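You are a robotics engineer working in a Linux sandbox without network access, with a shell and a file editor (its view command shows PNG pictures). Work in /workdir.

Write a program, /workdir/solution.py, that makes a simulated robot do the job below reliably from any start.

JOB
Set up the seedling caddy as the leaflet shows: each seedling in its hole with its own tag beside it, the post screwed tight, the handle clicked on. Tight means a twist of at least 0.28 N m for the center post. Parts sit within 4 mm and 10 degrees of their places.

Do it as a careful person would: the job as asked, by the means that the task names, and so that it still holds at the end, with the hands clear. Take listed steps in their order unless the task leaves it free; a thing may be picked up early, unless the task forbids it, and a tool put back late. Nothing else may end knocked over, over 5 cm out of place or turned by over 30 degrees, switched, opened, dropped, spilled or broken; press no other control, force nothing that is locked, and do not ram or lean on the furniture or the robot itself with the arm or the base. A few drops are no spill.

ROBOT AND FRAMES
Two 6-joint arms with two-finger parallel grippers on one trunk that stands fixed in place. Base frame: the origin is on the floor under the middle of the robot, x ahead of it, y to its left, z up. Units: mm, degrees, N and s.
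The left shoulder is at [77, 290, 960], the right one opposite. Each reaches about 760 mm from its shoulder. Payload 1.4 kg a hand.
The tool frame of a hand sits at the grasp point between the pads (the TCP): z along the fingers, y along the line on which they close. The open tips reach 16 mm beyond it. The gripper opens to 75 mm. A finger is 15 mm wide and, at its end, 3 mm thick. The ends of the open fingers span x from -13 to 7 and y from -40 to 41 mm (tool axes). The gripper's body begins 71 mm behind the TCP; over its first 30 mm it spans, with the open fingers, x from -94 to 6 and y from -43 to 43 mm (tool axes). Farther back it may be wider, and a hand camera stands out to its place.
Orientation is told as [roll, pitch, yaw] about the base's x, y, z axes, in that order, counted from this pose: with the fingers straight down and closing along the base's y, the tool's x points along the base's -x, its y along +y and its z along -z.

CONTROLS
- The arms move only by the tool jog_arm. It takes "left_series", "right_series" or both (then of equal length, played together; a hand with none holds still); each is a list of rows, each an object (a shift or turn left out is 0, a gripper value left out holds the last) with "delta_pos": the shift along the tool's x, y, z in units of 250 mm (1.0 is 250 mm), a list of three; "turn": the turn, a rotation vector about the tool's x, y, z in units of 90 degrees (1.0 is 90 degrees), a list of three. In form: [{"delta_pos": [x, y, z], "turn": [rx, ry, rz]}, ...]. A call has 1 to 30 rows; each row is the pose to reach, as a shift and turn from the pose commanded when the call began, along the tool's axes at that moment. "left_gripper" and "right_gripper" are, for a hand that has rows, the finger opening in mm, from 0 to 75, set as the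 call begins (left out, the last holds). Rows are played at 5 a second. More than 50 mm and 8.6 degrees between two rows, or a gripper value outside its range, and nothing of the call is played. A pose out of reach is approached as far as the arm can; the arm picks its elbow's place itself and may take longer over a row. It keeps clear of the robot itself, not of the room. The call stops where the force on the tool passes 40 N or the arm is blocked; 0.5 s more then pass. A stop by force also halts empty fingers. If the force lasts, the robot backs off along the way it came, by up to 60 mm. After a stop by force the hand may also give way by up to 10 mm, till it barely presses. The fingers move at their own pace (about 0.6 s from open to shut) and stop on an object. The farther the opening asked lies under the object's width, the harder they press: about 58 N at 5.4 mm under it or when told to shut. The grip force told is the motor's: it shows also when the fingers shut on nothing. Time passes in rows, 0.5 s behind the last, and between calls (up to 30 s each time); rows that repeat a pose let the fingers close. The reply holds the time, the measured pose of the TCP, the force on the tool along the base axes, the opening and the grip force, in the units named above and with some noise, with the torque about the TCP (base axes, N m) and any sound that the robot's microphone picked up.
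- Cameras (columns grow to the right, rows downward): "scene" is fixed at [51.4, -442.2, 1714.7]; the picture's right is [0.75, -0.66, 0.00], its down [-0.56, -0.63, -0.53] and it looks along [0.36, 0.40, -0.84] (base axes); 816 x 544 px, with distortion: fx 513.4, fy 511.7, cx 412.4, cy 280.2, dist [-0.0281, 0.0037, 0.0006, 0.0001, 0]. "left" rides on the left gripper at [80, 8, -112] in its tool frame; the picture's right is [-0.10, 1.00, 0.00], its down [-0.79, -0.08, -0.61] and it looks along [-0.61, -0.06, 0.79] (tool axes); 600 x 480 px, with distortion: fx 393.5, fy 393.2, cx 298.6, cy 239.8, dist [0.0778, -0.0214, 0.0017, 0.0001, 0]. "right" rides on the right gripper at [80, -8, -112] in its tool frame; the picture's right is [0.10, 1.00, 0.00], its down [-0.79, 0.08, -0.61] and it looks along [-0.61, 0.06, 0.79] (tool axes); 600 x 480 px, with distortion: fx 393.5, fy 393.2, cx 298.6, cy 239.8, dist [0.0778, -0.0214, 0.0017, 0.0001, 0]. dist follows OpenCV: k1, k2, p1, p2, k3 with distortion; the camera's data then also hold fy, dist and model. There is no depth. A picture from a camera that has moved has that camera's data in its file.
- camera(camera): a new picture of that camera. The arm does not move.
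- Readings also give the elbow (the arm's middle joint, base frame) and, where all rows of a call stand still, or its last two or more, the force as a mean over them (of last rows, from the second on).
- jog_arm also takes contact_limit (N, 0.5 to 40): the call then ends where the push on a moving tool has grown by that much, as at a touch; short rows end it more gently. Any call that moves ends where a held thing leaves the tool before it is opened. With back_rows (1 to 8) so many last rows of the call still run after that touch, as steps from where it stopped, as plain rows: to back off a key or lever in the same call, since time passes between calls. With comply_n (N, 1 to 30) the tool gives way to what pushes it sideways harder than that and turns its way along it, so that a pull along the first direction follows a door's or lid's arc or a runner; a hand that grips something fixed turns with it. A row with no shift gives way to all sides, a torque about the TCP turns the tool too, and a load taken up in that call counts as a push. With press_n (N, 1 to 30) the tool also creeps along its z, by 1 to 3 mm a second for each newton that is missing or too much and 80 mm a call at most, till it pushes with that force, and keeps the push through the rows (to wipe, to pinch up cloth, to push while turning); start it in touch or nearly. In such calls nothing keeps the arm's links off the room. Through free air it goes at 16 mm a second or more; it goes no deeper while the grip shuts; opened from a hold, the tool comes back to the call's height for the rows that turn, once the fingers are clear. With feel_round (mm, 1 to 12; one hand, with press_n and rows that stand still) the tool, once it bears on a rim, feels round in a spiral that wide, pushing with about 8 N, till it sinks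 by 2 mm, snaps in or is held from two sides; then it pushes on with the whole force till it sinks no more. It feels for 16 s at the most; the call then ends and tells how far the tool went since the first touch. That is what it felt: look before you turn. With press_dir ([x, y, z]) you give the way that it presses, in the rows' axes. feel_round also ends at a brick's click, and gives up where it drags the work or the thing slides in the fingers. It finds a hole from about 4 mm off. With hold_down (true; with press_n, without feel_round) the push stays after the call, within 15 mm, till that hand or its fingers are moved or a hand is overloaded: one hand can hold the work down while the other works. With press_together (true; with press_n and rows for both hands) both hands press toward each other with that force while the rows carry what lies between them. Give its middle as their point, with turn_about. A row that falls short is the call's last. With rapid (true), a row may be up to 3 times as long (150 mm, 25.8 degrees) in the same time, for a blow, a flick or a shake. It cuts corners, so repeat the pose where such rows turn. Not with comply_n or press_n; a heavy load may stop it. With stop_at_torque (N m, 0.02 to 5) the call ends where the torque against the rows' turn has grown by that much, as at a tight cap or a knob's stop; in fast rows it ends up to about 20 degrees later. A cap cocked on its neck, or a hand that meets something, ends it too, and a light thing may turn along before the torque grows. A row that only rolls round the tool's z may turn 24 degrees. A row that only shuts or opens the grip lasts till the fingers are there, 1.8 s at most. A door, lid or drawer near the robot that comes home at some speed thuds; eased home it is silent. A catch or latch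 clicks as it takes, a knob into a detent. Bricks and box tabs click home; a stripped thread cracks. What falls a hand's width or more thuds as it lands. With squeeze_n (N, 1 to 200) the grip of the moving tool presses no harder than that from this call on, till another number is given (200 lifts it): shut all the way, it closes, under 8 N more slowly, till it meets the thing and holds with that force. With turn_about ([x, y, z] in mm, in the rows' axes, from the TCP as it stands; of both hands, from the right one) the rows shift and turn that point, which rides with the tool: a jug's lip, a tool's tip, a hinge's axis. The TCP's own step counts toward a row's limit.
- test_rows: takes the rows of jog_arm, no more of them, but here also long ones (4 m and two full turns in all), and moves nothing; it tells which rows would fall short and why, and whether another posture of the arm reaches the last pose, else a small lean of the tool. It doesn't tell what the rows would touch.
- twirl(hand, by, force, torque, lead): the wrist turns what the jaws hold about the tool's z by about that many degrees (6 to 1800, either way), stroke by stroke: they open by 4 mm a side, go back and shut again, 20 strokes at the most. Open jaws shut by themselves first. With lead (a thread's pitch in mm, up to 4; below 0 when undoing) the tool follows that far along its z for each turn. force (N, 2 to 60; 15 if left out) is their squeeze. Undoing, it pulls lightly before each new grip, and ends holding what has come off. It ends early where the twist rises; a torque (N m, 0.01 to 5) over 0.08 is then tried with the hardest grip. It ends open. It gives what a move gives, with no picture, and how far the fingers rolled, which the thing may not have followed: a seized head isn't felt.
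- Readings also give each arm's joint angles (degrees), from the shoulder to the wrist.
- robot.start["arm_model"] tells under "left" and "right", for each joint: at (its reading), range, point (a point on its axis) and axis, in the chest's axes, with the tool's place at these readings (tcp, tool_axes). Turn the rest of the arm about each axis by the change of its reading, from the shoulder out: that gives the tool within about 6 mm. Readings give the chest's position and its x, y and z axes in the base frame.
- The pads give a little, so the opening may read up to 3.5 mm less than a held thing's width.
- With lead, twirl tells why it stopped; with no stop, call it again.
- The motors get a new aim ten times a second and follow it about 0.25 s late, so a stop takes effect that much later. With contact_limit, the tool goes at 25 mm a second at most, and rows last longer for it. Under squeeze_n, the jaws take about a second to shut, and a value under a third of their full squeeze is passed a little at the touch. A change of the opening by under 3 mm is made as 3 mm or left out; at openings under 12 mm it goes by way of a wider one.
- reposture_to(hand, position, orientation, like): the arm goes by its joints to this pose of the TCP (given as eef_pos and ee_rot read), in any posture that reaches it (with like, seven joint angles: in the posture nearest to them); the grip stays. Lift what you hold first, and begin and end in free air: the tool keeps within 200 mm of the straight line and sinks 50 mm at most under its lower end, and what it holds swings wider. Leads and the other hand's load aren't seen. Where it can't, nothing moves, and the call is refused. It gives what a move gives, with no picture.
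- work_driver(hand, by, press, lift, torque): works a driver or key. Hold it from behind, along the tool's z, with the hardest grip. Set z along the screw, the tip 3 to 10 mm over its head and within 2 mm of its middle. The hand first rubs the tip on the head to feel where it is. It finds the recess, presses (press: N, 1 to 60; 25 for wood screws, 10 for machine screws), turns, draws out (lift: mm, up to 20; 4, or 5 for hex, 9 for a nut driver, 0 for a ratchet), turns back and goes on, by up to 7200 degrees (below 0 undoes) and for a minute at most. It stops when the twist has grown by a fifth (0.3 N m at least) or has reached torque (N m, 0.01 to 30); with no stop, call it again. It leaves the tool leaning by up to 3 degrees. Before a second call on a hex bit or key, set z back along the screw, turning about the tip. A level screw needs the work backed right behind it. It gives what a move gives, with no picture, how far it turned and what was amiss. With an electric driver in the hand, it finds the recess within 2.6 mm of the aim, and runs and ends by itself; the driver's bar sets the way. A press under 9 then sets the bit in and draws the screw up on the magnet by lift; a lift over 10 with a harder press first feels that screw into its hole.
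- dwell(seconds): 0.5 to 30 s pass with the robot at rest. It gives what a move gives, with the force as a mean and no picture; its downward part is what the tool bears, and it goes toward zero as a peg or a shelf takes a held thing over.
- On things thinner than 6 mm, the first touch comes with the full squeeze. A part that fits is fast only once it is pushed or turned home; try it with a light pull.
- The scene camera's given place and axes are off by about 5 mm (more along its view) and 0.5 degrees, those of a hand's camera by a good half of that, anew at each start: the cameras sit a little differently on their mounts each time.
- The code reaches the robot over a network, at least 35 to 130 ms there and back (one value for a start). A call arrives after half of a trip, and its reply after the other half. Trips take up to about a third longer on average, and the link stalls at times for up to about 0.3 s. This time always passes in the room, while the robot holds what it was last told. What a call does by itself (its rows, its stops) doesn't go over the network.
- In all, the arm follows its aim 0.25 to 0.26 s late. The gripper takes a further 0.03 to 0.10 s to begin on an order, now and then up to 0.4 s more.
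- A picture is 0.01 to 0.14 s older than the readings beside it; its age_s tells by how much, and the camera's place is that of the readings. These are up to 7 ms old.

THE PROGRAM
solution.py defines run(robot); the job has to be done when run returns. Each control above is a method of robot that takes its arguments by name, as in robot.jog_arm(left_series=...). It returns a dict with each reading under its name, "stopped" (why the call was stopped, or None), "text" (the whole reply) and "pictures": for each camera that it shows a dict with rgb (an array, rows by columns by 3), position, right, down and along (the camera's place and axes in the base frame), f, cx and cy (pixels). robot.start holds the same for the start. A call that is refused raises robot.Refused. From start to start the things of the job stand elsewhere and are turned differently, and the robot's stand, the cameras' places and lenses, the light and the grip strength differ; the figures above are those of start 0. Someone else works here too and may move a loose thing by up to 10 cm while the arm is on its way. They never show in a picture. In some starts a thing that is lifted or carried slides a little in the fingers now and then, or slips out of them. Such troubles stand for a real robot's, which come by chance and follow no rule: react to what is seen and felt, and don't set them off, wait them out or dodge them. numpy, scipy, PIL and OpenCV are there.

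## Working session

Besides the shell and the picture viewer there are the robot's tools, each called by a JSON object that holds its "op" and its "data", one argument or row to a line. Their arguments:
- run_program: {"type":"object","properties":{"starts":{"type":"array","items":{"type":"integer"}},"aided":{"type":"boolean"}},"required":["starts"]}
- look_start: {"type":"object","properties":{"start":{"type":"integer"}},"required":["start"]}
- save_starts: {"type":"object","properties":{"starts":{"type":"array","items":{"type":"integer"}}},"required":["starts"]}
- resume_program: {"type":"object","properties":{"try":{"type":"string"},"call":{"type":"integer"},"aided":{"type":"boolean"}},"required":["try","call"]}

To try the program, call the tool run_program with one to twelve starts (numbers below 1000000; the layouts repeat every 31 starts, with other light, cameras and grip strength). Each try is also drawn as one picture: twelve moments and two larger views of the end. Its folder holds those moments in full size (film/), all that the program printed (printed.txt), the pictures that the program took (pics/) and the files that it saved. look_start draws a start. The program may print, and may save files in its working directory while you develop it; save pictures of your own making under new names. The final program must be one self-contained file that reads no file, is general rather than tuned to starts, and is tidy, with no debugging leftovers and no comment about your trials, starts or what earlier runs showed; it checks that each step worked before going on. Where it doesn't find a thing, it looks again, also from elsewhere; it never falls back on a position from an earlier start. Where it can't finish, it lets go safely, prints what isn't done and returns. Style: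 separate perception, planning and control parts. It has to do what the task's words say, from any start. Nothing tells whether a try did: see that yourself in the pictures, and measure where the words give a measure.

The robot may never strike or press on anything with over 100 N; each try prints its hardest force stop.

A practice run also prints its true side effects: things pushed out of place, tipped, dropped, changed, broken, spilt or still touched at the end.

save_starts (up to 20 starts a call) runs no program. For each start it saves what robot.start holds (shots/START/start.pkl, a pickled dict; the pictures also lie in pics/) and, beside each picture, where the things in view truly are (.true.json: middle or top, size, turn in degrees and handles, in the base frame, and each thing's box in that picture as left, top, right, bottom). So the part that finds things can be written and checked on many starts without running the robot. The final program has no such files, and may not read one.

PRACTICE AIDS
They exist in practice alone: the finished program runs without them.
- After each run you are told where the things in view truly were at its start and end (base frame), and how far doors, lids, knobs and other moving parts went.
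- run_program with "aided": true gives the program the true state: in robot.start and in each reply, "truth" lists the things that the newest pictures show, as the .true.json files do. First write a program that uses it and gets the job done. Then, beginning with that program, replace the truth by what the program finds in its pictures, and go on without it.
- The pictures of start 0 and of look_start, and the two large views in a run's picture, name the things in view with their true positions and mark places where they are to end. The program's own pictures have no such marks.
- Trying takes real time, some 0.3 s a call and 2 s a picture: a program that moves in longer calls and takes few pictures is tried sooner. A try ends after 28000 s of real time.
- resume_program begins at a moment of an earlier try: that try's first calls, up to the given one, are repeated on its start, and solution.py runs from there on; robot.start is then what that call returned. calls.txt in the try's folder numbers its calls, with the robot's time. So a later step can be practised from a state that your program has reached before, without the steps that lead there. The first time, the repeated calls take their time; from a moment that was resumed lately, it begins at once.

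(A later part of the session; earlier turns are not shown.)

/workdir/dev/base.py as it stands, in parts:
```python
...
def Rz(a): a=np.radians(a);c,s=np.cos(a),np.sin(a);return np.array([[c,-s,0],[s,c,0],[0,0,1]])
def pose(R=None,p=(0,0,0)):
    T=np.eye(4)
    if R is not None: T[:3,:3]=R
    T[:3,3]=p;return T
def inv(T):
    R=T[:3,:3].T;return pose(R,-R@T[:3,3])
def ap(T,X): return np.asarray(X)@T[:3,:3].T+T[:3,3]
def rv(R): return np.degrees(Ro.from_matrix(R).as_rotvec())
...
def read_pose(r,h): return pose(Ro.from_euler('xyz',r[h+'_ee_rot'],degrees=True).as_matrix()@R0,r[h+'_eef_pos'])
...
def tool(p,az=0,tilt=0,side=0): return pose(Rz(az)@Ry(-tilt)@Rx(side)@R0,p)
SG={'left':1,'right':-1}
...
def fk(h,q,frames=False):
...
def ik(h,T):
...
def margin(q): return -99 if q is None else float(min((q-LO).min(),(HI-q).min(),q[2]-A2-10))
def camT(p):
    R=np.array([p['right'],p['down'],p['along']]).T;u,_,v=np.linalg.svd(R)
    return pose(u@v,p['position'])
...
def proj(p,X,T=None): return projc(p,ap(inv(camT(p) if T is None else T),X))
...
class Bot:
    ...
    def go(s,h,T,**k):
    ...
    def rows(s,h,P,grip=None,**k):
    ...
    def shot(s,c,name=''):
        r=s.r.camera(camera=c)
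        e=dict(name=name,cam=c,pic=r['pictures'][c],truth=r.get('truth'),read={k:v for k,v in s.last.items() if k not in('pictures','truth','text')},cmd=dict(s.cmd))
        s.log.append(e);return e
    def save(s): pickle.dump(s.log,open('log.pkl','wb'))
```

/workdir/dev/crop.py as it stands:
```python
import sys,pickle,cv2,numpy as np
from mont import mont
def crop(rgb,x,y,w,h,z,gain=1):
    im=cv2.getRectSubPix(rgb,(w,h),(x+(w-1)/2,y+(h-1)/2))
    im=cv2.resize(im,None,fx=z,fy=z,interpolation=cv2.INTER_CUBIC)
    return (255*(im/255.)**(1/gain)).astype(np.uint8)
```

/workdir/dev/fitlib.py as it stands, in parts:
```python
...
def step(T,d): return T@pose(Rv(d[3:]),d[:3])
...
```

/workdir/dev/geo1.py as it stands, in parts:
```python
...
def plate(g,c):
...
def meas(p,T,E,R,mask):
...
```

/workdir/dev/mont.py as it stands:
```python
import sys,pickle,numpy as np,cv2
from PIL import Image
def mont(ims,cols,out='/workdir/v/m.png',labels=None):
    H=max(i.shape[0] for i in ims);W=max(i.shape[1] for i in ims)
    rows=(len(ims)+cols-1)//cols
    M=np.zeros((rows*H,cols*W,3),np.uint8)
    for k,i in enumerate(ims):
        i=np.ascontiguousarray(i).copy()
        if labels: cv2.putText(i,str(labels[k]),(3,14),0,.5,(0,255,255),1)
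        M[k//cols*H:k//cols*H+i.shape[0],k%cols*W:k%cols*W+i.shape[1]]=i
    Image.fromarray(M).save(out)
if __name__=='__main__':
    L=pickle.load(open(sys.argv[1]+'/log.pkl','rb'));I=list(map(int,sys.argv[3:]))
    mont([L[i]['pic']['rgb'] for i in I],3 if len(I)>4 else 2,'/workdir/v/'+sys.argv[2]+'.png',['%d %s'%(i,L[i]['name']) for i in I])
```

View /workdir/v/m.png

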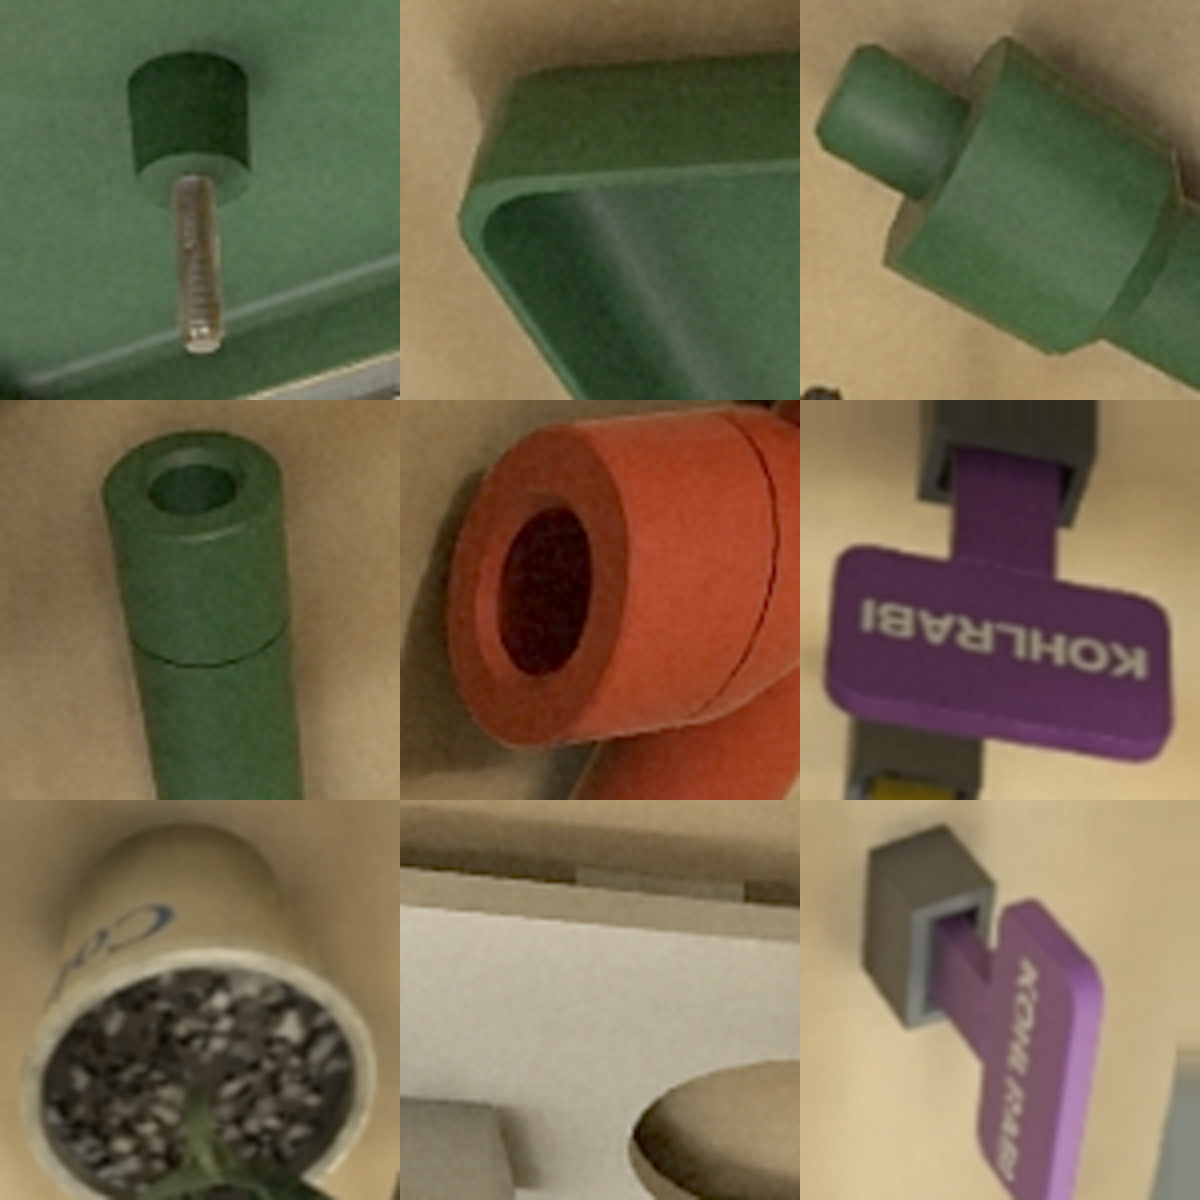

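```bash
cd /workdir; cat > dev/ex2.py <<'E'
CAM={'left':pose(np.array([[-.0995,-.7894,-.6058],[.995,-.0792,-.0608],[0,-.6088,.7934]]),(80,8,-111.5)),
     'right':pose(np.array([[.0995,-.7894,-.6058],[.995,.0792,.0608],[0,-.6088,.7934]]),(80,-8,-111.5))}
HP=np.array([[x,y,z] for x in(-13,7) for y in(-41,41) for z in(16,)]+[[x,y,z] for x in(-100,10) for y in(-60,60) for z in(-71,-140)]+[[x,y,z] for x in(55,110) for y in(-30,30) for z in(-85,-140)])
def view(h,target,dist,az,tilt,row=150,zmin=790,side=0):
    R=tool((0,0,0),az,tilt,side)
    C=R@CAM[h];d=C[:3,:3]@np.array([0,(row-240)/393,1]);d/=np.linalg.norm(d)
    if d[2]>-.35: return None
    while True:
        T=R.copy();T[:3,3]=np.array(target)-d*dist-C[:3,3]
        if ap(T,HP)[:,2].min()>zmin: return T
        dist+=5
def run(robot):
    b=Bot(robot);rng=np.random.default_rng(1)
    tr=robot.start['truth']
    def at(n): return [np.array(t['centre']) for t in tr if t['name']==n]
    pl=at('cup plate')[0];tray=np.array([414,80,770])
    def snap(h,n): b.last=robot.dwell(seconds=.5);b.shot(h,n)
    b.go('left',tool((330,300,900),0,0))
    for k in range(34):
        while True:
            tg=pl if k<24 else tray
            T=view('left',tg,rng.uniform(190,300),rng.uniform(-130,130),rng.uniform(-25,45),rng.uniform(120,220),830 if k<24 else 870,rng.uniform(-35,35))
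            if T is None or margin(ik('left',T))<4 or ap(T,HP)[:,0].max()>600 or ap(T,HP)[:,0].min()<150: continue
            q0=ik('left',b.cmd['left']);q1=ik('left',T)
            P=np.vstack([ap(fk('left',q0+(q1-q0)*t),HP) for t in np.linspace(0,1,12)])
            if P[:,2].min()>825 and P[:,0].max()<620 and not((P[:,1]<0)&(P[:,2]<865)).any(): break
        b.go('left',T);snap('left','plate' if k<24 else 'tray')
    T=view('left',pl,220,0,10,200,820);q=ik('left',T)
    for d in [1,-1,1,-1]:
        b.go('left',fk('left',q+d*np.array([2,2,2,4,4,6])));b.go('left',T);snap('left','plate')
    for d in [(1,0,0),(2,0,0),(2,1,0),(2,2,0),(1,2,0),(0,2,0),(0,1,0),(0,0,0)]:
        U=T.copy();U[:3,3]+=d;b.go('left',U);snap('left','plate')
    b.go('left',tool((330,330,880),0,0))
    b.go('left',tool((330,330,840),-20,-15))
    for g in [75,60,45,30,15,0]:
        b.rows('left',[b.cmd['left']]*3,grip=g);b.shot('left','finger')
    b.go('left',tool((330,300,950),0,0),grip=75)
    b.go('right',tool((300,-230,950),90,0))
    b.go('right',tool((300,-120,1000),90,25))
    for az in(0,-90,60):
        b.go('left',tool((330,200,870),az,0));snap('right','hand')
    b.save()
E
cat dev/base.py dev/ex2.py > solution.py
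```

```text
(no output)
```

{"op": "run_program", "data": {
  "starts": [4],
  "aided": true
}}

```text
start 4: the program ran to its end; ended at 197 s after 169 calls; force stops 0; side effects: none; picture: runs/006_start4/film.png
truly, at the start (base frame, mm): cup plate middle [488.0, 419.0, 764.0], turned 6.0 degrees; collard seedling middle [499.0, -111.0, 794.0], turned -100.0 degrees; collard tag middle [309.0, -280.0, 778.0], turned -90.0 degrees; kohlrabi seedling middle [382.0, -105.0, 794.0], turned -21.0 degrees; kohlrabi tag middle [259.0, -280.0, 778.0], turned -90.0 degrees; mustard seedling middle [499.0, -195.0, 795.0], turned -88.0 degrees; mustard tag middle [259.0, -110.0, 778.0], turned -90.0 degrees; mustard seedling middle [419.0, -290.0, 795.0], turned 4.0 degrees; mustard tag middle [309.0, -195.0, 778.0], turned -90.0 degrees; collard seedling middle [368.0, -200.0, 794.0], turned 48.0 degrees; collard tag middle [309.0, -110.0, 778.0], turned -90.0 degrees; kohlrabi seedling middle [532.0, -335.0, 794.0], turned -149.0 degrees; kohlrabi tag middle [259.0, -195.0, 778.0], turned -90.0 degrees; center post middle [277.0, 354.0, 762.0], turned 149.0 degrees; carry handle middle [255.0, 457.0, 761.0], turned 141.0 degrees; caddy board middle [394.0, 80.0, 754.0], turned -90.0 degrees
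truly, at the end (base frame, mm): cup plate middle [488.0, 419.0, 764.0], turned 6.0 degrees; collard tag middle [309.0, -280.0, 778.0], turned -90.0 degrees; kohlrabi seedling middle [382.0, -105.0, 794.0], turned -21.0 degrees; kohlrabi tag middle [259.0, -280.0, 778.0], turned -90.0 degrees; mustard tag middle [259.0, -110.0, 778.0], turned -90.0 degrees; mustard seedling middle [419.0, -290.0, 795.0], turned 4.0 degrees; mustard tag middle [309.0, -195.0, 778.0], turned -90.0 degrees; collard seedling middle [368.0, -200.0, 794.0], turned 48.0 degrees; collard tag middle [309.0, -110.0, 778.0], turned -90.0 degrees; kohlrabi seedling middle [532.0, -335.0, 794.0], turned -149.0 degrees; kohlrabi tag middle [259.0, -195.0, 778.0], turned -90.0 degrees; center post middle [277.0, 354.0, 762.0], turned 149.0 degrees; carry handle middle [255.0, 457.0, 761.0], turned 141.0 degrees; caddy board middle [394.0, 80.0, 754.0], turned -90.0 degrees; green drip tray middle [414.0, 80.0, 780.0], turned -90.0 degrees; leaflet middle [703.0, 0.0, 873.0], turned -88.0 degrees
```

```bash
cd /workdir; ls runs
```

```text
002_start1
004_start0
005_start4
006_start4
```

```bash
cd /workdir/dev; cat > geo2.py <<'E'
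from fitlib import *
src=open('geo1.py').read()
exec(src[src.index('Lm=np'):src.index('PW=pose')])
G=dict(hx=80,hy=43,hr=22.55,cr=12.3,th=4,hubr=12.1,hubh=18,bore=4.4,sx=80,sy=85,sa=9.15,sb=4.6,sh=12,ia=6.55,ib=2.05)
PW=pose(Rz(6),(488,419,761))
L=pickle.load(open('../runs/006_start4/log.pkl','rb'))
def fit(p,T,Rs):
    for R in Rs:
        E=plate(G,T[:3,3])
        if R>4: E=E[np.isin(E[:,8],[0,2])]
        ok,v,n=meas(p,T,E,R,Lm);X=E[ok,:3];v=v[ok];n=n[ok]
        f=lambda d:((proj(p,X,step(T,d))-v)*n).sum(1)
        s=least_squares(f,np.zeros(6),loss='cauchy',f_scale=max(.4,R/5),max_nfev=8);T=step(T,s.x)
    return T,np.median(abs(s.fun)),ok.sum()
out=[]
dq0=np.array([.6,-.1,1,-1.5,1.65,2.1])
for i,e in enumerate(L):
    if e['name']!='plate':continue
    p=e['pic'];Tr=read_pose(e['read'],'left');q=ik('left',Tr);M=inv(Tr)@camT(p)
    T,m,n=fit(p,inv(PW)@fk('left',q+dq0)@M,[14,12,10,8,6,4,3,2,2])
    Tt=PW@T@inv(M)
    print(i,q,'%.2f'%m,n,'tcp',Tt[:3,3]-Tr[:3,3],'dq',ik('left',Tt)-q,'trk',q-ik('left',e['cmd']['left']))
    out.append(dict(i=i,q=q,T=T,M=M,m=m,cmd=e['cmd']['left'],F=e['read']['left_mean force']))
pickle.dump(out,open('cal.pkl','wb'))
E
time python3 geo2.py
```

```text
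0 [-21.3   24.26 107.36  33.97  77.33  98.52] 0.09 430 tcp [-1.55  1.54 -4.49] dq [ 0.41 -0.67  1.89 -2.03  1.76  1.83] trk [ 0.18 -0.48  0.37  0.66  0.44 -0.58]
1 [-23.05   5.21 134.89   9.52  77.81  64.6 ] 0.10 527 tcp [ 0.37  2.07 -2.22] dq [ 0.28 -0.24  1.01 -1.49  1.5   1.94] trk [ 0.23  0.69 -0.59  0.72 -0.08  0.37]
2 [-25.02  43.74  67.08  73.62  77.41 -15.29] 0.11 473 tcp [ 2.38 -1.39 -4.25] dq [ 0.84 -0.16  0.97 -1.63  1.77  2.13] trk [ 0.13 -1.08  0.96 -0.97  0.19  0.33]
3 [-22.66   3.18 136.87   7.59  87.81 -75.92] 0.11 545 tcp [-2.82 -2.41 -1.1 ] dq [ 1.1  -0.38  1.04 -1.16  2.14  2.91] trk [-0.21  0.77 -0.71  0.95 -0.33  0.47]
4 [ -0.71  12.85 122.92  16.63 112.99   1.81] 0.10 452 tcp [0.86 0.78 1.89] dq [ 0.37 -0.31  0.41 -0.78  1.69  2.06] trk [-0.17 -0.25  0.5  -1.   -0.44 -0.4 ]
5 [-28.68  26.16 101.15  43.51  67.58  49.16] 0.09 457 tcp [ 0.59  0.18 -5.37] dq [ 0.52 -0.16  1.07 -1.51  1.64  1.82] trk [ 0.23 -0.67  0.32 -0.49  0.58 -0.49]
6 [ -41.47   10.57  126.96   19.19   61.16 -103.09] 0.10 582 tcp [-2.42 -5.08 -3.34] dq [ 1.36 -0.81  1.6  -1.53  2.17  3.05] trk [ 0.29  0.69 -0.32  0.67  0.52  0.45]
7 [-24.49  -0.21 142.49   1.95  78.27 -23.52] 0.10 577 tcp [-0.25 -0.7  -0.04] dq [ 0.76 -0.3   0.43 -0.63  1.9   2.54] trk [-0.37  0.82 -0.59  0.59 -0.41 -0.67]
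8 [-32.99  13.75 121.49  22.37  60.55 -87.22] 0.11 516 tcp [-1.68 -4.76 -2.34] dq [ 1.43 -0.76  1.34 -1.44  2.29  2.99] trk [ 0.21 -0.61  0.77 -1.1   0.61  0.28]
9 [-18.3   42.78  73.73  61.78  84.29 -50.72] 0.10 442 tcp [ 0.1  -1.49 -1.74] dq [ 0.74 -0.29  1.02 -1.3   1.77  2.31] trk [-0.16 -1.09  1.27 -1.41 -0.31 -0.31]
10 [ -1.58  32.87  91.13  51.55 115.12  84.23] 0.11 509 tcp [0.87 4.65 0.52] dq [ 0.02 -0.9   1.64 -1.83  1.64  1.47] trk [-0.25  1.   -0.38  0.38 -0.43 -0.69]
11 [  -3.58   53.61   56.41   79.    104.11 -102.53] 0.13 379 tcp [ 0.11 -3.37  0.19] dq [ 1.13 -1.05  2.58 -2.4   2.03  2.49] trk [ 0.23 -1.2   1.14 -0.95  0.52  0.32]
12 [-16.87  11.4  118.5   27.66  84.94 -97.18] 0.08 399 tcp [-2.85 -3.29 -0.9 ] dq [ 1.38 -0.58  1.26 -1.19  2.34  2.73] trk [ 0.46  0.9  -0.43  0.45  0.61 -0.39]
13 [-29.14  38.23  75.61  64.66  69.03 -67.48] 0.11 527 tcp [-0.09 -3.76 -2.93] dq [ 1.15 -0.55  1.45 -1.58  1.98  2.37] trk [ 0.29 -0.9   0.68 -0.9   0.53 -0.2 ]
14 [-37.45  35.86  90.86  56.37  57.33  -5.17] 0.11 546 tcp [ 0.59 -2.39 -5.86] dq [ 0.83  0.08  0.8  -1.34  1.64  1.95] trk [ 0.14  0.95 -0.49  0.61  0.42 -0.75]
15 [-23.74 -10.31 149.75   2.88  83.57 -42.99] 0.08 616 tcp [-1.18 -1.07 -0.32] dq [ 0.91 -0.35  0.55 -0.72  1.99  2.77] trk [-0.16  0.59 -0.71  0.81 -0.35  0.68]
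16 [-27.18  42.42  70.97  70.83  73.3   -1.43] 0.11 464 tcp [ 2.27 -0.85 -5.3 ] dq [ 0.75 -0.02  0.87 -1.6   1.69  1.89] trk [ 0.2  -0.86  0.58 -0.66  0.63 -0.49]
17 [-23.9   14.27 126.29  14.08  78.31  99.12] 0.11 442 tcp [-2.01  4.07 -3.12] dq [-0.01 -0.47  1.56 -1.84  1.56  1.84] trk [-0.32  0.99 -0.53  0.54 -0.58 -0.6 ]
18 [ -3.14  13.49 122.14  22.65 113.85  98.88] 0.10 442 tcp [-1.2   5.16  1.98] dq [-0.09 -1.05  1.69 -1.84  1.5   1.48] trk [-0.19  0.96  0.27 -0.71 -0.38  0.2 ]
19 [-19.55  28.51  97.66  39.75  83.67  -6.37] 0.12 456 tcp [ 1.37 -1.56 -1.6 ] dq [ 0.79 -0.12  0.56 -0.98  1.81  2.24] trk [ 0.19 -0.58  0.6  -0.77  0.53  0.13]
20 [-20.38  27.71 100.6   35.64  81.84  -5.01] 0.11 451 tcp [ 1.31 -1.72 -2.26] dq [ 0.81  0.01  0.49 -0.93  1.81  2.21] trk [ 0.16  1.43 -0.54  0.86  0.38 -0.4 ]
21 [-38.35  18.24 110.04  35.69  59.21   0.06] 0.11 526 tcp [ 1.07 -1.44 -4.16] dq [ 0.72  0.05  0.64 -1.11  1.61  2.13] trk [ 0.12  1.08 -0.89 -0.14  0.5  -0.21]
22 [-28.68  11.1  126.47  14.56  70.02  -7.52] 0.12 521 tcp [ 0.46 -0.05 -1.65] dq [ 0.55 -0.07  0.44 -0.84  1.76  2.45] trk [-0.17  1.18 -0.88  0.87 -0.44  0.32]
23 [ -4.57  25.1  101.32  36.72 106.68  -9.6 ] 0.11 421 tcp [ 1.15 -0.12  0.3 ] dq [ 0.47 -0.13  0.43 -0.87  1.68  2.27] trk [-0.09 -0.42  0.28 -0.67 -0.33  0.53]
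34 [-17.41  34.11  93.67  44.97  87.37 -16.87] 0.13 436 tcp [ 0.99 -2.03 -2.46] dq [ 0.85  0.06  0.55 -0.99  1.79  2.29] trk [ 0.18  1.44 -0.25  1.11  0.38  0.47]
35 [-17.78  32.1   93.03  43.46  86.6  -17.81] 0.13 431 tcp [ 0.9  -0.6  -1.33] dq [ 0.57 -0.13  0.58 -1.02  1.65  2.22] trk [-0.19 -0.57 -0.89 -0.4  -0.4  -0.47]
36 [-17.34  33.91  94.44  44.59  87.44 -16.81] 0.13 452 tcp [ 0.96 -2.06 -2.62] dq [ 0.87  0.08  0.56 -1.01  1.81  2.28] trk [0.25 1.23 0.52 0.73 0.45 0.53]
37 [-17.8   31.74  93.91  43.03  86.6  -17.93] 0.13 437 tcp [ 0.88 -0.53 -1.7 ] dq [ 0.57 -0.09  0.61 -1.07  1.65  2.22] trk [-0.21 -0.93 -0.01 -0.83 -0.39 -0.59]
38 [-17.73  32.08  93.81  43.14  86.54 -17.79] 0.13 438 tcp [ 0.77 -0.5  -1.29] dq [ 0.55 -0.13  0.57 -0.98  1.63  2.2 ] trk [-0.19 -0.79  0.2  -0.84 -0.46 -0.49]
39 [-17.72  32.05  93.86  43.12  86.54 -17.78] 0.14 438 tcp [ 0.77 -0.47 -1.34] dq [ 0.55 -0.13  0.58 -0.99  1.63  2.19] trk [-0.22 -1.01  0.56 -0.98 -0.47 -0.53]
40 [-17.73  32.38  93.79  43.17  86.53 -17.81] 0.14 440 tcp [ 1.   -0.76 -1.55] dq [ 0.6  -0.08  0.54 -1.    1.65  2.23] trk [-0.09 -0.75  0.6  -0.97 -0.45 -0.42]
41 [-17.75  32.33  93.81  43.39  86.59 -17.83] 0.13 440 tcp [ 1.13 -0.88 -1.57] dq [ 0.62 -0.05  0.5  -0.97  1.64  2.22] trk [ 0.02 -0.86  0.72 -0.8  -0.37 -0.32]
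42 [-17.8   32.42  93.62  43.49  86.6  -17.79] 0.14 439 tcp [ 1.35 -1.5  -1.48] dq [ 0.72 -0.04  0.47 -0.95  1.65  2.25] trk [ 0.01 -0.57  0.21 -0.58 -0.35 -0.23]
43 [-17.77  32.42  93.65  43.46  86.61 -17.76] 0.13 439 tcp [ 1.32 -1.26 -1.53] dq [ 0.68 -0.03  0.46 -0.94  1.65  2.24] trk [ 0.08 -0.38 -0.07 -0.49 -0.34 -0.16]
44 [-17.73  32.39  93.72  43.42  86.6  -17.82] 0.13 439 tcp [ 1.09 -0.82 -1.56] dq [ 0.61 -0.04  0.49 -0.96  1.64  2.23] trk [-0.01 -0.35 -0.1  -0.49 -0.37 -0.35]
45 [-17.69  32.38  93.76  43.39  86.6  -17.78] 0.13 440 tcp [ 1.07 -0.58 -1.52] dq [ 0.58 -0.03  0.47 -0.95  1.65  2.22] trk [-0.1  -0.29 -0.16 -0.47 -0.39 -0.44]
real	0m3.289s
user	0m3.056s
sys	0m0.365s
```

```bash
cd /workdir/dev; cat > geo3.py <<'E'
from fitlib import *
C=pickle.load(open('cal.pkl','rb'))
PW=pose(Rz(6),(488,419,761))
def grav(h,q):
    F=fk(h,q,True);s=SG[h]
    ax=[-s*F[0][:3,2],F[1][:3,1],F[2][:3,1],F[3][:3,1],s*F[4][:3,0],s*F[5][:3,2]]
    ms=[(1,1.5,(0,0,132)),(2,1.0,(125,0,50)),(3,.45,(0,0,-55)),(4,.4,(0,0,-40)),(5,.7,(0,0,-75))]
    t=np.zeros(6)
    for k,m,c in ms:
        P=ap(F[k],c)
        for j in range(k+1): t[j]+=ax[j]@np.cross(P-F[j][:3,3],[0,0,-9.81*m])/1000
    return t
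for c in C: c['g']=grav('left',c['q']);c['trk']=c['q']-ik('left',c['cmd'])
def run(use):
    def res(x,pr=True):
        o=[]
        for c in C:
            q=c['q']+x[:6]+use[0]*x[6:12]*c['g']+use[1]*x[12:18]*c['trk']+use[2]*x[30:36]*np.tanh(c['g']/.3)
            Tt=fk('left',q);Tm=step(PW,x[24:30])@c['T']@inv(step(c['M'],x[18:24]))
            D=inv(Tt)@Tm;o.append(np.r_[Tm[:3,3]-Tt[:3,3],rv(D[:3,:3])*4])
        if not pr: return np.array(o)
        return np.r_[np.concatenate(o),x[:18]/10,x[18:21]/8,x[21:24]/1,x[24:27]/2,x[27:29]*10,x[29],x[30:]/3]
    s=least_squares(res,np.zeros(36));r=res(s.x,False);r[:,3:]/=4
    print(use,'rms',r.std(0),'max',abs(r).max(0));print(s.x.reshape(-1,6));return r
for u in[(0,0,0),(1,0,0),(0,1,0),(1,1,0),(1,1,1)]: r=run(u)
print(np.array([c['g'] for c in C]).std(0),np.array([c['g'] for c in C]).mean(0))
E
python3 geo3.py
cd /workdir; cat > dev/ex3.py <<'E'
def run(robot):
    b=Bot(robot);h='left'
    T=tool((480,200,860),-10,20);q=ik(h,T)
    def show(n,q): print('%-12s'%n,'t%.1f'%b.last['clock'],ik(h,read_pose(b.last,h))-q,read_pose(b.last,h)[:3,3]-fk(h,q)[:3,3],b.last[h+'_contact_force'])
    b.go(h,T);show('arr',q)
    for t in(.5,1,2,4,8,16): b.last=robot.dwell(seconds=t);show('dw',q)
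    for sg in(1,-1):
        b.go(h,fk(h,q+sg*np.array([2,3,-3,4,4,6])));b.go(h,T);show('arr',q)
        for t in(1,2,4): b.rows(h,[T]*(5*t));show('still',q)
    A=np.array([.3,1.3,.9,1.1,.6,.7])
    for hold in(1,2):
      for amp in(1,1.6):
        for sg in(1,-1):
            b.go(h,fk(h,q+sg*np.array([2,3,-3,4,4,6])));b.go(h,T)
            n=10
            b.rows(h,[fk(h,q+A*np.array([1,1,-1,1,1,1])*amp*(1-k/n*.7)*(-1)**k) for k in range(n) for _ in range(hold)]+[T]);show('dith %d %.1f'%(hold,amp),q)
    for d in list(np.arange(.2,2.1,.3))+list(np.arange(1.7,-2.1,-.3)):
        b.rows(h,[fk(h,q+d*np.array([.3,1,-1,1,1,1]))]);print('%.1f'%d,(ik(h,read_pose(b.last,h))-q)/np.array([.3,1,-1,1,1,1]),b.last[h+'_contact_force'],b.last[h+'_torque'])
    b.go(h,T)
    for k in range(1,9):
        U=T.copy();U[2,3]-=3*k;b.rows(h,[U]);show('down',ik(h,U))
E
cat dev/base.py dev/ex3.py > solution.py
```

```text
(0, 0, 0) rms [0.4  0.68 0.4  0.09 0.09 0.17] max [1.19 1.6  0.87 0.33 0.26 0.38]
[[ 0.77 -0.58  1.62 -1.75  2.05  2.2 ]
 [ 0.    0.    0.   -0.   -0.    0.  ]
 [-0.    0.    0.    0.   -0.    0.  ]
 [ 0.57  0.66  3.88  0.12 -0.12 -0.12]
 [ 0.79  0.17 -3.07  0.19  0.03 -0.06]
 [ 0.    0.    0.    0.    0.    0.  ]]
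(1, 0, 0) rms [0.38 0.68 0.36 0.09 0.08 0.15] max [1.05 1.71 0.77 0.23 0.18 0.34]
[[ 0.77 -1.4   2.17 -1.24  2.08  2.21]
 [-0.    0.06 -0.19  0.56 -0.08 -0.  ]
 [-0.    0.    0.    0.   -0.    0.  ]
 [ 0.55  0.3   4.24  0.11 -0.12 -0.13]
 [ 0.97  0.19 -0.48  0.19  0.05 -0.05]
 [ 0.    0.    0.    0.    0.    0.  ]]
(0, 1, 0) rms [0.32 0.32 0.37 0.07 0.07 0.09] max [0.92 0.68 0.9  0.3  0.2  0.25]
[[ 0.72 -0.38  1.36 -1.67  2.    2.16]
 [-0.   -0.    0.    0.   -0.    0.  ]
 [ 0.65  0.04  0.01  0.04  0.1   0.17]
 [ 0.37  0.97  3.25  0.11 -0.13 -0.13]
 [ 1.26  0.27 -2.68  0.15  0.04 -0.1 ]
 [ 0.    0.    0.    0.    0.    0.  ]]
(1, 1, 0) rms [0.29 0.32 0.3  0.06 0.05 0.09] max [0.74 0.65 0.58 0.23 0.12 0.23]
[[ 0.73 -1.34  1.6  -1.17  2.03  2.18]
 [ 0.    0.07 -0.11  0.48 -0.08  0.  ]
 [ 0.64  0.05  0.01  0.03  0.13  0.16]
 [ 0.37  0.74  3.46  0.1  -0.13 -0.13]
 [ 1.05  0.22  0.    0.16  0.07 -0.08]
 [ 0.    0.    0.    0.    0.    0.  ]]
(1, 1, 1) rms [0.23 0.33 0.28 0.05 0.05 0.08] max [0.68 0.74 0.61 0.13 0.15 0.21]
[[ 0.72 -0.99  1.94 -1.28  2.03  2.16]
 [ 0.    0.05 -0.21  0.12 -1.11  0.  ]
 [ 0.65  0.04  0.01  0.04  0.14  0.16]
 [ 0.31  0.82  3.39  0.11 -0.14 -0.14]
 [ 1.2   0.25 -0.3   0.15  0.06 -0.09]
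 [-0.   -0.09  0.17  0.23  0.37  0.  ]]
[0.   1.8  0.12 0.32 0.15 0.  ] [0.   8.69 5.11 0.4  0.07 0.  ]
```

{"op": "run_program", "data": {
  "starts": [4],
  "aided": true
}}

```text
start 4: the program ran to its end; ended at 127 s after 70 calls; force stops 0; side effects: none; picture: runs/007_start4/film.png
truly, at the start (base frame, mm): cup plate middle [488.0, 419.0, 764.0], turned 6.0 degrees; collard seedling middle [499.0, -111.0, 794.0], turned -100.0 degrees; collard tag middle [309.0, -280.0, 778.0], turned -90.0 degrees; kohlrabi seedling middle [382.0, -105.0, 794.0], turned -21.0 degrees; kohlrabi tag middle [259.0, -280.0, 778.0], turned -90.0 degrees; mustard seedling middle [499.0, -195.0, 795.0], turned -88.0 degrees; mustard tag middle [259.0, -110.0, 778.0], turned -90.0 degrees; mustard seedling middle [419.0, -290.0, 795.0], turned 4.0 degrees; mustard tag middle [309.0, -195.0, 778.0], turned -90.0 degrees; collard seedling middle [368.0, -200.0, 794.0], turned 48.0 degrees; collard tag middle [309.0, -110.0, 778.0], turned -90.0 degrees; kohlrabi seedling middle [532.0, -335.0, 794.0], turned -149.0 degrees; kohlrabi tag middle [259.0, -195.0, 778.0], turned -90.0 degrees; center post middle [277.0, 354.0, 762.0], turned 149.0 degrees; carry handle middle [255.0, 457.0, 761.0], turned 141.0 degrees; caddy board middle [394.0, 80.0, 754.0], turned -90.0 degrees
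truly, at the end (base frame, mm): cup plate middle [488.0, 419.0, 764.0], turned 6.0 degrees; collard seedling middle [499.0, -111.0, 794.0], turned -100.0 degrees; collard tag middle [309.0, -280.0, 778.0], turned -90.0 degrees; kohlrabi seedling middle [382.0, -105.0, 794.0], turned -21.0 degrees; kohlrabi tag middle [259.0, -280.0, 778.0], turned -90.0 degrees; mustard seedling middle [499.0, -195.0, 795.0], turned -88.0 degrees; mustard tag middle [259.0, -110.0, 778.0], turned -90.0 degrees; mustard seedling middle [419.0, -290.0, 795.0], turned 4.0 degrees; mustard tag middle [309.0, -195.0, 778.0], turned -90.0 degrees; collard seedling middle [368.0, -200.0, 794.0], turned 48.0 degrees; collard tag middle [309.0, -110.0, 778.0], turned -90.0 degrees; kohlrabi seedling middle [532.0, -335.0, 794.0], turned -149.0 degrees; center post middle [277.0, 354.0, 762.0], turned 149.0 degrees; carry handle middle [255.0, 457.0, 761.0], turned 141.0 degrees; green drip tray middle [414.0, 80.0, 780.0], turned -90.0 degrees; caddy board middle [394.0, 80.0, 754.0], turned -90.0 degrees
 0.01] [-0.6 -0.2 -0.9] [1.9, -0.7, 0.1]
dith 2 1.6   t97.7 [-0.   -0.07  0.22  0.05 -0.01  0.  ] [-1.3  0.3 -0.6] [-1.4, -0.2, -0.8]
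dith 2 1.6   t104.5 [ 0.09  0.3   0.07  0.03 -0.1  -0.19] [-1.2 -0.5 -2.5] [2.6, -1.1, -0.3]
0.2 [ 0.35  0.32 -0.08 -0.   -0.02  0.01] [1.0, -0.5, -0.4] [0.05, 0.01, -0.03]
0.5 [-0.17  0.33  0.19  0.36 -0.05 -0.04] [2.0, -0.7, -0.9] [0.03, 0.04, -0.03]
0.8 [ 0.28  0.4   0.33  0.55  0.16 -0.  ] [-2.3, 0.5, -0.6] [-0.01, -0.03, -0.03]
1.1 [0.64 0.36 0.25 0.42 0.57 0.57] [-2.9, 1.5, 0.3] [-0.04, 0.01, -0.05]
1.4 [0.75 0.76 1.17 1.28 0.99 0.99] [-2.9, 0.8, -0.7] [-0.05, -0.03, -0.03]
1.7 [0.79 0.79 1.21 1.29 0.99 1.  ] [-1.9, 0.1, -0.9] [-0.06, -0.01, -0.03]
2.0 [1.21 1.26 1.45 1.64 1.68 1.7 ] [-3.8, 0.8, -0.1] [-0.02, -0.02, -0.03]
1.7 [1.02 1.28 1.68 1.53 1.59 1.64] [3.7, -1.3, 1.6] [0.08, 0.11, 0.04]
1.4 [1.42 1.31 1.72 1.55 1.6  1.66] [1.2, 0.1, -0.9] [-0.02, -0.03, -0.01]
1.1 [0.53 1.23 1.17 1.25 1.3  1.41] [6.4, -1.1, 0.4] [0.06, 0.11, 0.09]
0.8 [0.92 1.37 1.25 1.39 1.29 1.43] [1.5, -0.8, -0.1] [-0.01, -0.01, 0.01]
0.5 [0.52 1.23 0.89 1.12 0.82 0.94] [3.4, -1.4, -0.6] [0.05, 0.06, 0.05]
0.2 [0.73 1.04 0.38 0.59 0.73 0.61] [3.7, -0.6, 0.0] [0.04, 0.05, 0.04]
-0.1 [0.69 1.04 0.36 0.57 0.72 0.6 ] [2.6, -1.4, -1.1] [0.07, 0.02, 0.07]
-0.4 [ 0.43  0.74 -0.02  0.15  0.09  0.14] [3.3, -1.2, -1.5] [0.03, -0.02, 0.03]
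-0.7 [ 0.43  0.74 -0.02  0.15  0.09  0.14] [3.4, -0.9, -0.4] [0.03, 0.04, 0.06]
-1.0 [-0.42  0.44 -0.06  0.07 -0.61 -0.48] [2.3, -1.8, -0.2] [0.02, 0.05, 0.04]
-1.3 [-0.5   0.   -0.47 -0.41 -0.76 -0.7 ] [3.4, -2.2, -0.4] [0.02, 0.01, 0.04]
-1.6 [-0.78 -0.49 -1.06 -1.02 -1.11 -1.17] [6.3, -2.5, -0.4] [0.05, 0.09, 0.01]
-1.9 [-0.75 -0.43 -1.04 -0.96 -1.08 -1.34] [2.8, -1.2, -0.2] [0.05, 0.01, 0.05]
down         t121.9 [ 0.05 -0.67 -0.    0.16 -0.22 -0.15] [ 0.3 -1.   4.7] [-0.3, 0.4, 0.6]
down         t122.7 [-0.02 -0.68 -0.46  0.73 -0.25 -0.21] [ 0.7 -0.6  6.6] [-0.9, 0.0, 0.7]
down         t123.5 [ 0.09 -0.66 -0.58  0.72 -0.21 -0.12] [ 1.2 -1.5  7. ] [-1.0, -0.1, 0.6]
down         t124.3 [-0.06 -0.68 -0.48  0.75 -0.23 -0.16] [ 0.9 -0.3  6.7] [-2.9, 0.0, 1.4]
down         t125.1 [ 0.06 -0.74 -0.6   0.83 -0.22 -0.14] [ 1.2 -1.3  7.6] [0.3, -0.8, 1.5]
down         t125.8 [ 0.08 -0.69 -0.63  0.81 -0.21 -0.12] [ 1.4 -1.5  7.4] [0.3, 0.3, 2.1]
down         t126.6 [ 0.03 -0.63 -0.6   0.82 -0.24 -0.17] [ 1.2 -1.1  6.8] [-0.1, 0.1, 1.4]
down         t127.4 [ 0.07 -0.6  -0.62  0.81 -0.22 -0.13] [ 1.3 -1.4  6.7] [0.6, 0.3, 1.3]
```

```bash
cd /workdir; cat runs/007*/printed.txt
```

```text
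arr          t2.2 [ 0.03 -0.66 -0.77  1.11 -0.27  0.3 ] [ 0.5 -1.4  7.7] [3.7, -1.3, 0.8]
dw           t3.3 [ 0.03 -0.64 -0.49  0.82 -0.17  0.3 ] [ 0.2 -1.   6.4] [0.3, -0.3, 0.7]
dw           t4.8 [ 0.03 -0.66 -0.44  0.79 -0.17  0.3 ] [ 0.1 -1.   6.3] [0.9, 0.6, 1.3]
dw           t7.4 [ 0.02 -0.67 -0.38  0.73 -0.17  0.29] [-0.  -0.9  6.1] [1.1, -0.3, 1.2]
dw           t12.0 [ 0.03 -0.62 -0.38  0.78 -0.18  0.3 ] [-0.3 -0.9  5.7] [0.2, -0.1, 0.6]
dw           t20.6 [ 0.01 -0.65 -0.2   0.64 -0.18  0.29] [-0.6 -0.7  5.2] [0.2, -0.5, 0.7]
dw           t37.1 [ 0.01 -0.47 -0.3   0.76 -0.13  0.19] [-0.8 -0.4  4.3] [-0.6, 1.3, 1.6]
arr          t39.1 [ 0.27  1.3  -0.65  0.8   0.64  0.38] [-2.   0.  -6.7] [3.5, -1.3, -1.1]
still        t40.7 [ 0.27  1.31 -0.69  0.83  0.63  0.38] [-1.9  0.  -6.6] [3.6, -0.5, -0.3]
still        t43.3 [ 0.24  1.3  -0.68  0.82  0.66  0.45] [-1.9  0.2 -6.6] [4.1, -1.4, -0.4]
still        t47.8 [ 0.17  1.24 -0.63  0.83  0.57  0.19] [-2.   0.7 -6.4] [3.4, -1.7, 0.2]
arr          t49.8 [-0.3  -1.08  0.59 -0.43 -0.39 -0.39] [0.6 1.3 5.2] [-0.4, 0.4, -0.8]
still        t51.4 [-0.28 -1.07  0.59 -0.45 -0.38 -0.38] [0.6 1.2 5.1] [-1.9, 0.9, 0.3]
still        t54.0 [-0.27 -0.97  0.45 -0.3  -0.39 -0.36] [0.6 1.1 5. ] [-1.9, 1.0, 0.5]
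still        t58.6 [-0.25 -0.94  0.42 -0.3  -0.38 -0.34] [0.7 0.9 4.9] [-2.0, 1.0, 0.0]
dith 1 1.0   t63.3 [ 0.13  0.04  0.26 -0.1   0.13  0.13] [-1.3 -0.4 -1.5] [-1.8, 0.4, -0.9]
dith 1 1.0   t68.0 [-0.14  0.07  0.19 -0.07 -0.02 -0.03] [-0.7  1.2 -1.4] [1.3, -0.9, 0.7]
dith 1 1.6   t72.7 [ 0.07  0.17  0.26 -0.23  0.04 -0.12] [-0.9 -0.1 -2.3] [-1.4, 0.5, 0.2]
dith 1 1.6   t77.5 [ 0.14 -0.09  0.5  -0.2   0.04 -0.14] [-2.  -0.4 -1.6] [0.7, -0.2, 0.0]
dith 2 1.0   t84.2 [ 0.04  0.14 -0.15  0.22  0.07 -0.05] [-0.3  0.  -0.4] [-1.5, 0.4, 0.2]
dith 2 1.0   t91.0 [ 0.    0.12  0.    0.08 -0.11  0.01] [-0.6 -0.2 -0.9] [1.9, -0.7, 0.1]
dith 2 1.6   t97.7 [-0.   -0.07  0.22  0.05 -0.01  0.  ] [-1.3  0.3 -0.6] [-1.4, -0.2, -0.8]
dith 2 1.6   t104.5 [ 0.09  0.3   0.07  0.03 -0.1  -0.19] [-1.2 -0.5 -2.5] [2.6, -1.1, -0.3]
0.2 [ 0.35  0.32 -0.08 -0.   -0.02  0.01] [1.0, -0.5, -0.4] [0.05, 0.01, -0.03]
0.5 [-0.17  0.33  0.19  0.36 -0.05 -0.04] [2.0, -0.7, -0.9] [0.03, 0.04, -0.03]
0.8 [ 0.28  0.4   0.33  0.55  0.16 -0.  ] [-2.3, 0.5, -0.6] [-0.01, -0.03, -0.03]
1.1 [0.64 0.36 0.25 0.42 0.57 0.57] [-2.9, 1.5, 0.3] [-0.04, 0.01, -0.05]
1.4 [0.75 0.76 1.17 1.28 0.99 0.99] [-2.9, 0.8, -0.7] [-0.05, -0.03, -0.03]
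1.7 [0.79 0.79 1.21 1.29 0.99 1.  ] [-1.9, 0.1, -0.9] [-0.06, -0.01, -0.03]
2.0 [1.21 1.26 1.45 1.64 1.68 1.7 ] [-3.8, 0.8, -0.1] [-0.02, -0.02, -0.03]
1.7 [1.02 1.28 1.68 1.53 1.59 1.64] [3.7, -1.3, 1.6] [0.08, 0.11, 0.04]
1.4 [1.42 1.31 1.72 1.55 1.6  1.66] [1.2, 0.1, -0.9] [-0.02, -0.03, -0.01]
1.1 [0.53 1.23 1.17 1.25 1.3  1.41] [6.4, -1.1, 0.4] [0.06, 0.11, 0.09]
0.8 [0.92 1.37 1.25 1.39 1.29 1.43] [1.5, -0.8, -0.1] [-0.01, -0.01, 0.01]
0.5 [0.52 1.23 0.89 1.12 0.82 0.94] [3.4, -1.4, -0.6] [0.05, 0.06, 0.05]
0.2 [0.73 1.04 0.38 0.59 0.73 0.61] [3.7, -0.6, 0.0] [0.04, 0.05, 0.04]
-0.1 [0.69 1.04 0.36 0.57 0.72 0.6 ] [2.6, -1.4, -1.1] [0.07, 0.02, 0.07]
-0.4 [ 0.43  0.74 -0.02  0.15  0.09  0.14] [3.3, -1.2, -1.5] [0.03, -0.02, 0.03]
-0.7 [ 0.43  0.74 -0.02  0.15  0.09  0.14] [3.4, -0.9, -0.4] [0.03, 0.04, 0.06]
-1.0 [-0.42  0.44 -0.06  0.07 -0.61 -0.48] [2.3, -1.8, -0.2] [0.02, 0.05, 0.04]
-1.3 [-0.5   0.   -0.47 -0.41 -0.76 -0.7 ] [3.4, -2.2, -0.4] [0.02, 0.01, 0.04]
-1.6 [-0.78 -0.49 -1.06 -1.02 -1.11 -1.17] [6.3, -2.5, -0.4] [0.05, 0.09, 0.01]
-1.9 [-0.75 -0.43 -1.04 -0.96 -1.08 -1.34] [2.8, -1.2, -0.2] [0.05, 0.01, 0.05]
down         t121.9 [ 0.05 -0.67 -0.    0.16 -0.22 -0.15] [ 0.3 -1.   4.7] [-0.3, 0.4, 0.6]
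down         t122.7 [-0.02 -0.68 -0.46  0.73 -0.25 -0.21] [ 0.7 -0.6  6.6] [-0.9, 0.0, 0.7]
down         t123.5 [ 0.09 -0.66 -0.58  0.72 -0.21 -0.12] [ 1.2 -1.5  7. ] [-1.0, -0.1, 0.6]
down         t124.3 [-0.06 -0.68 -0.48  0.75 -0.23 -0.16] [ 0.9 -0.3  6.7] [-2.9, 0.0, 1.4]
down         t125.1 [ 0.06 -0.74 -0.6   0.83 -0.22 -0.14] [ 1.2 -1.3  7.6] [0.3, -0.8, 1.5]
down         t125.8 [ 0.08 -0.69 -0.63  0.81 -0.21 -0.12] [ 1.4 -1.5  7.4] [0.3, 0.3, 2.1]
down         t126.6 [ 0.03 -0.63 -0.6   0.82 -0.24 -0.17] [ 1.2 -1.1  6.8] [-0.1, 0.1, 1.4]
down         t127.4 [ 0.07 -0.6  -0.62  0.81 -0.22 -0.13] [ 1.3 -1.4  6.7] [0.6, 0.3, 1.3]
```

```bash
cd /workdir/dev; cat > t.py <<'E'
from crop import *
L=pickle.load(open('../runs/006_start4/log.pkl','rb'))
print([(i,e['name'],e['read']['left_grip_width']) for i,e in enumerate(L)][46:])
g=lambda i:crop(L[i]['pic']['rgb'],0,0,600,480,1,1.5)
mont([g(i) for i in(46,48,50,52,53,54)],3)
E
python3 t.py
```

```text
[(46, 'finger', 75.1), (47, 'finger', 59.9), (48, 'finger', 45.0), (49, 'finger', 30.1), (50, 'finger', 14.9), (51, 'finger', 0.0), (52, 'hand', 75.1), (53, 'hand', 75.1), (54, 'hand', 75.1)]
```

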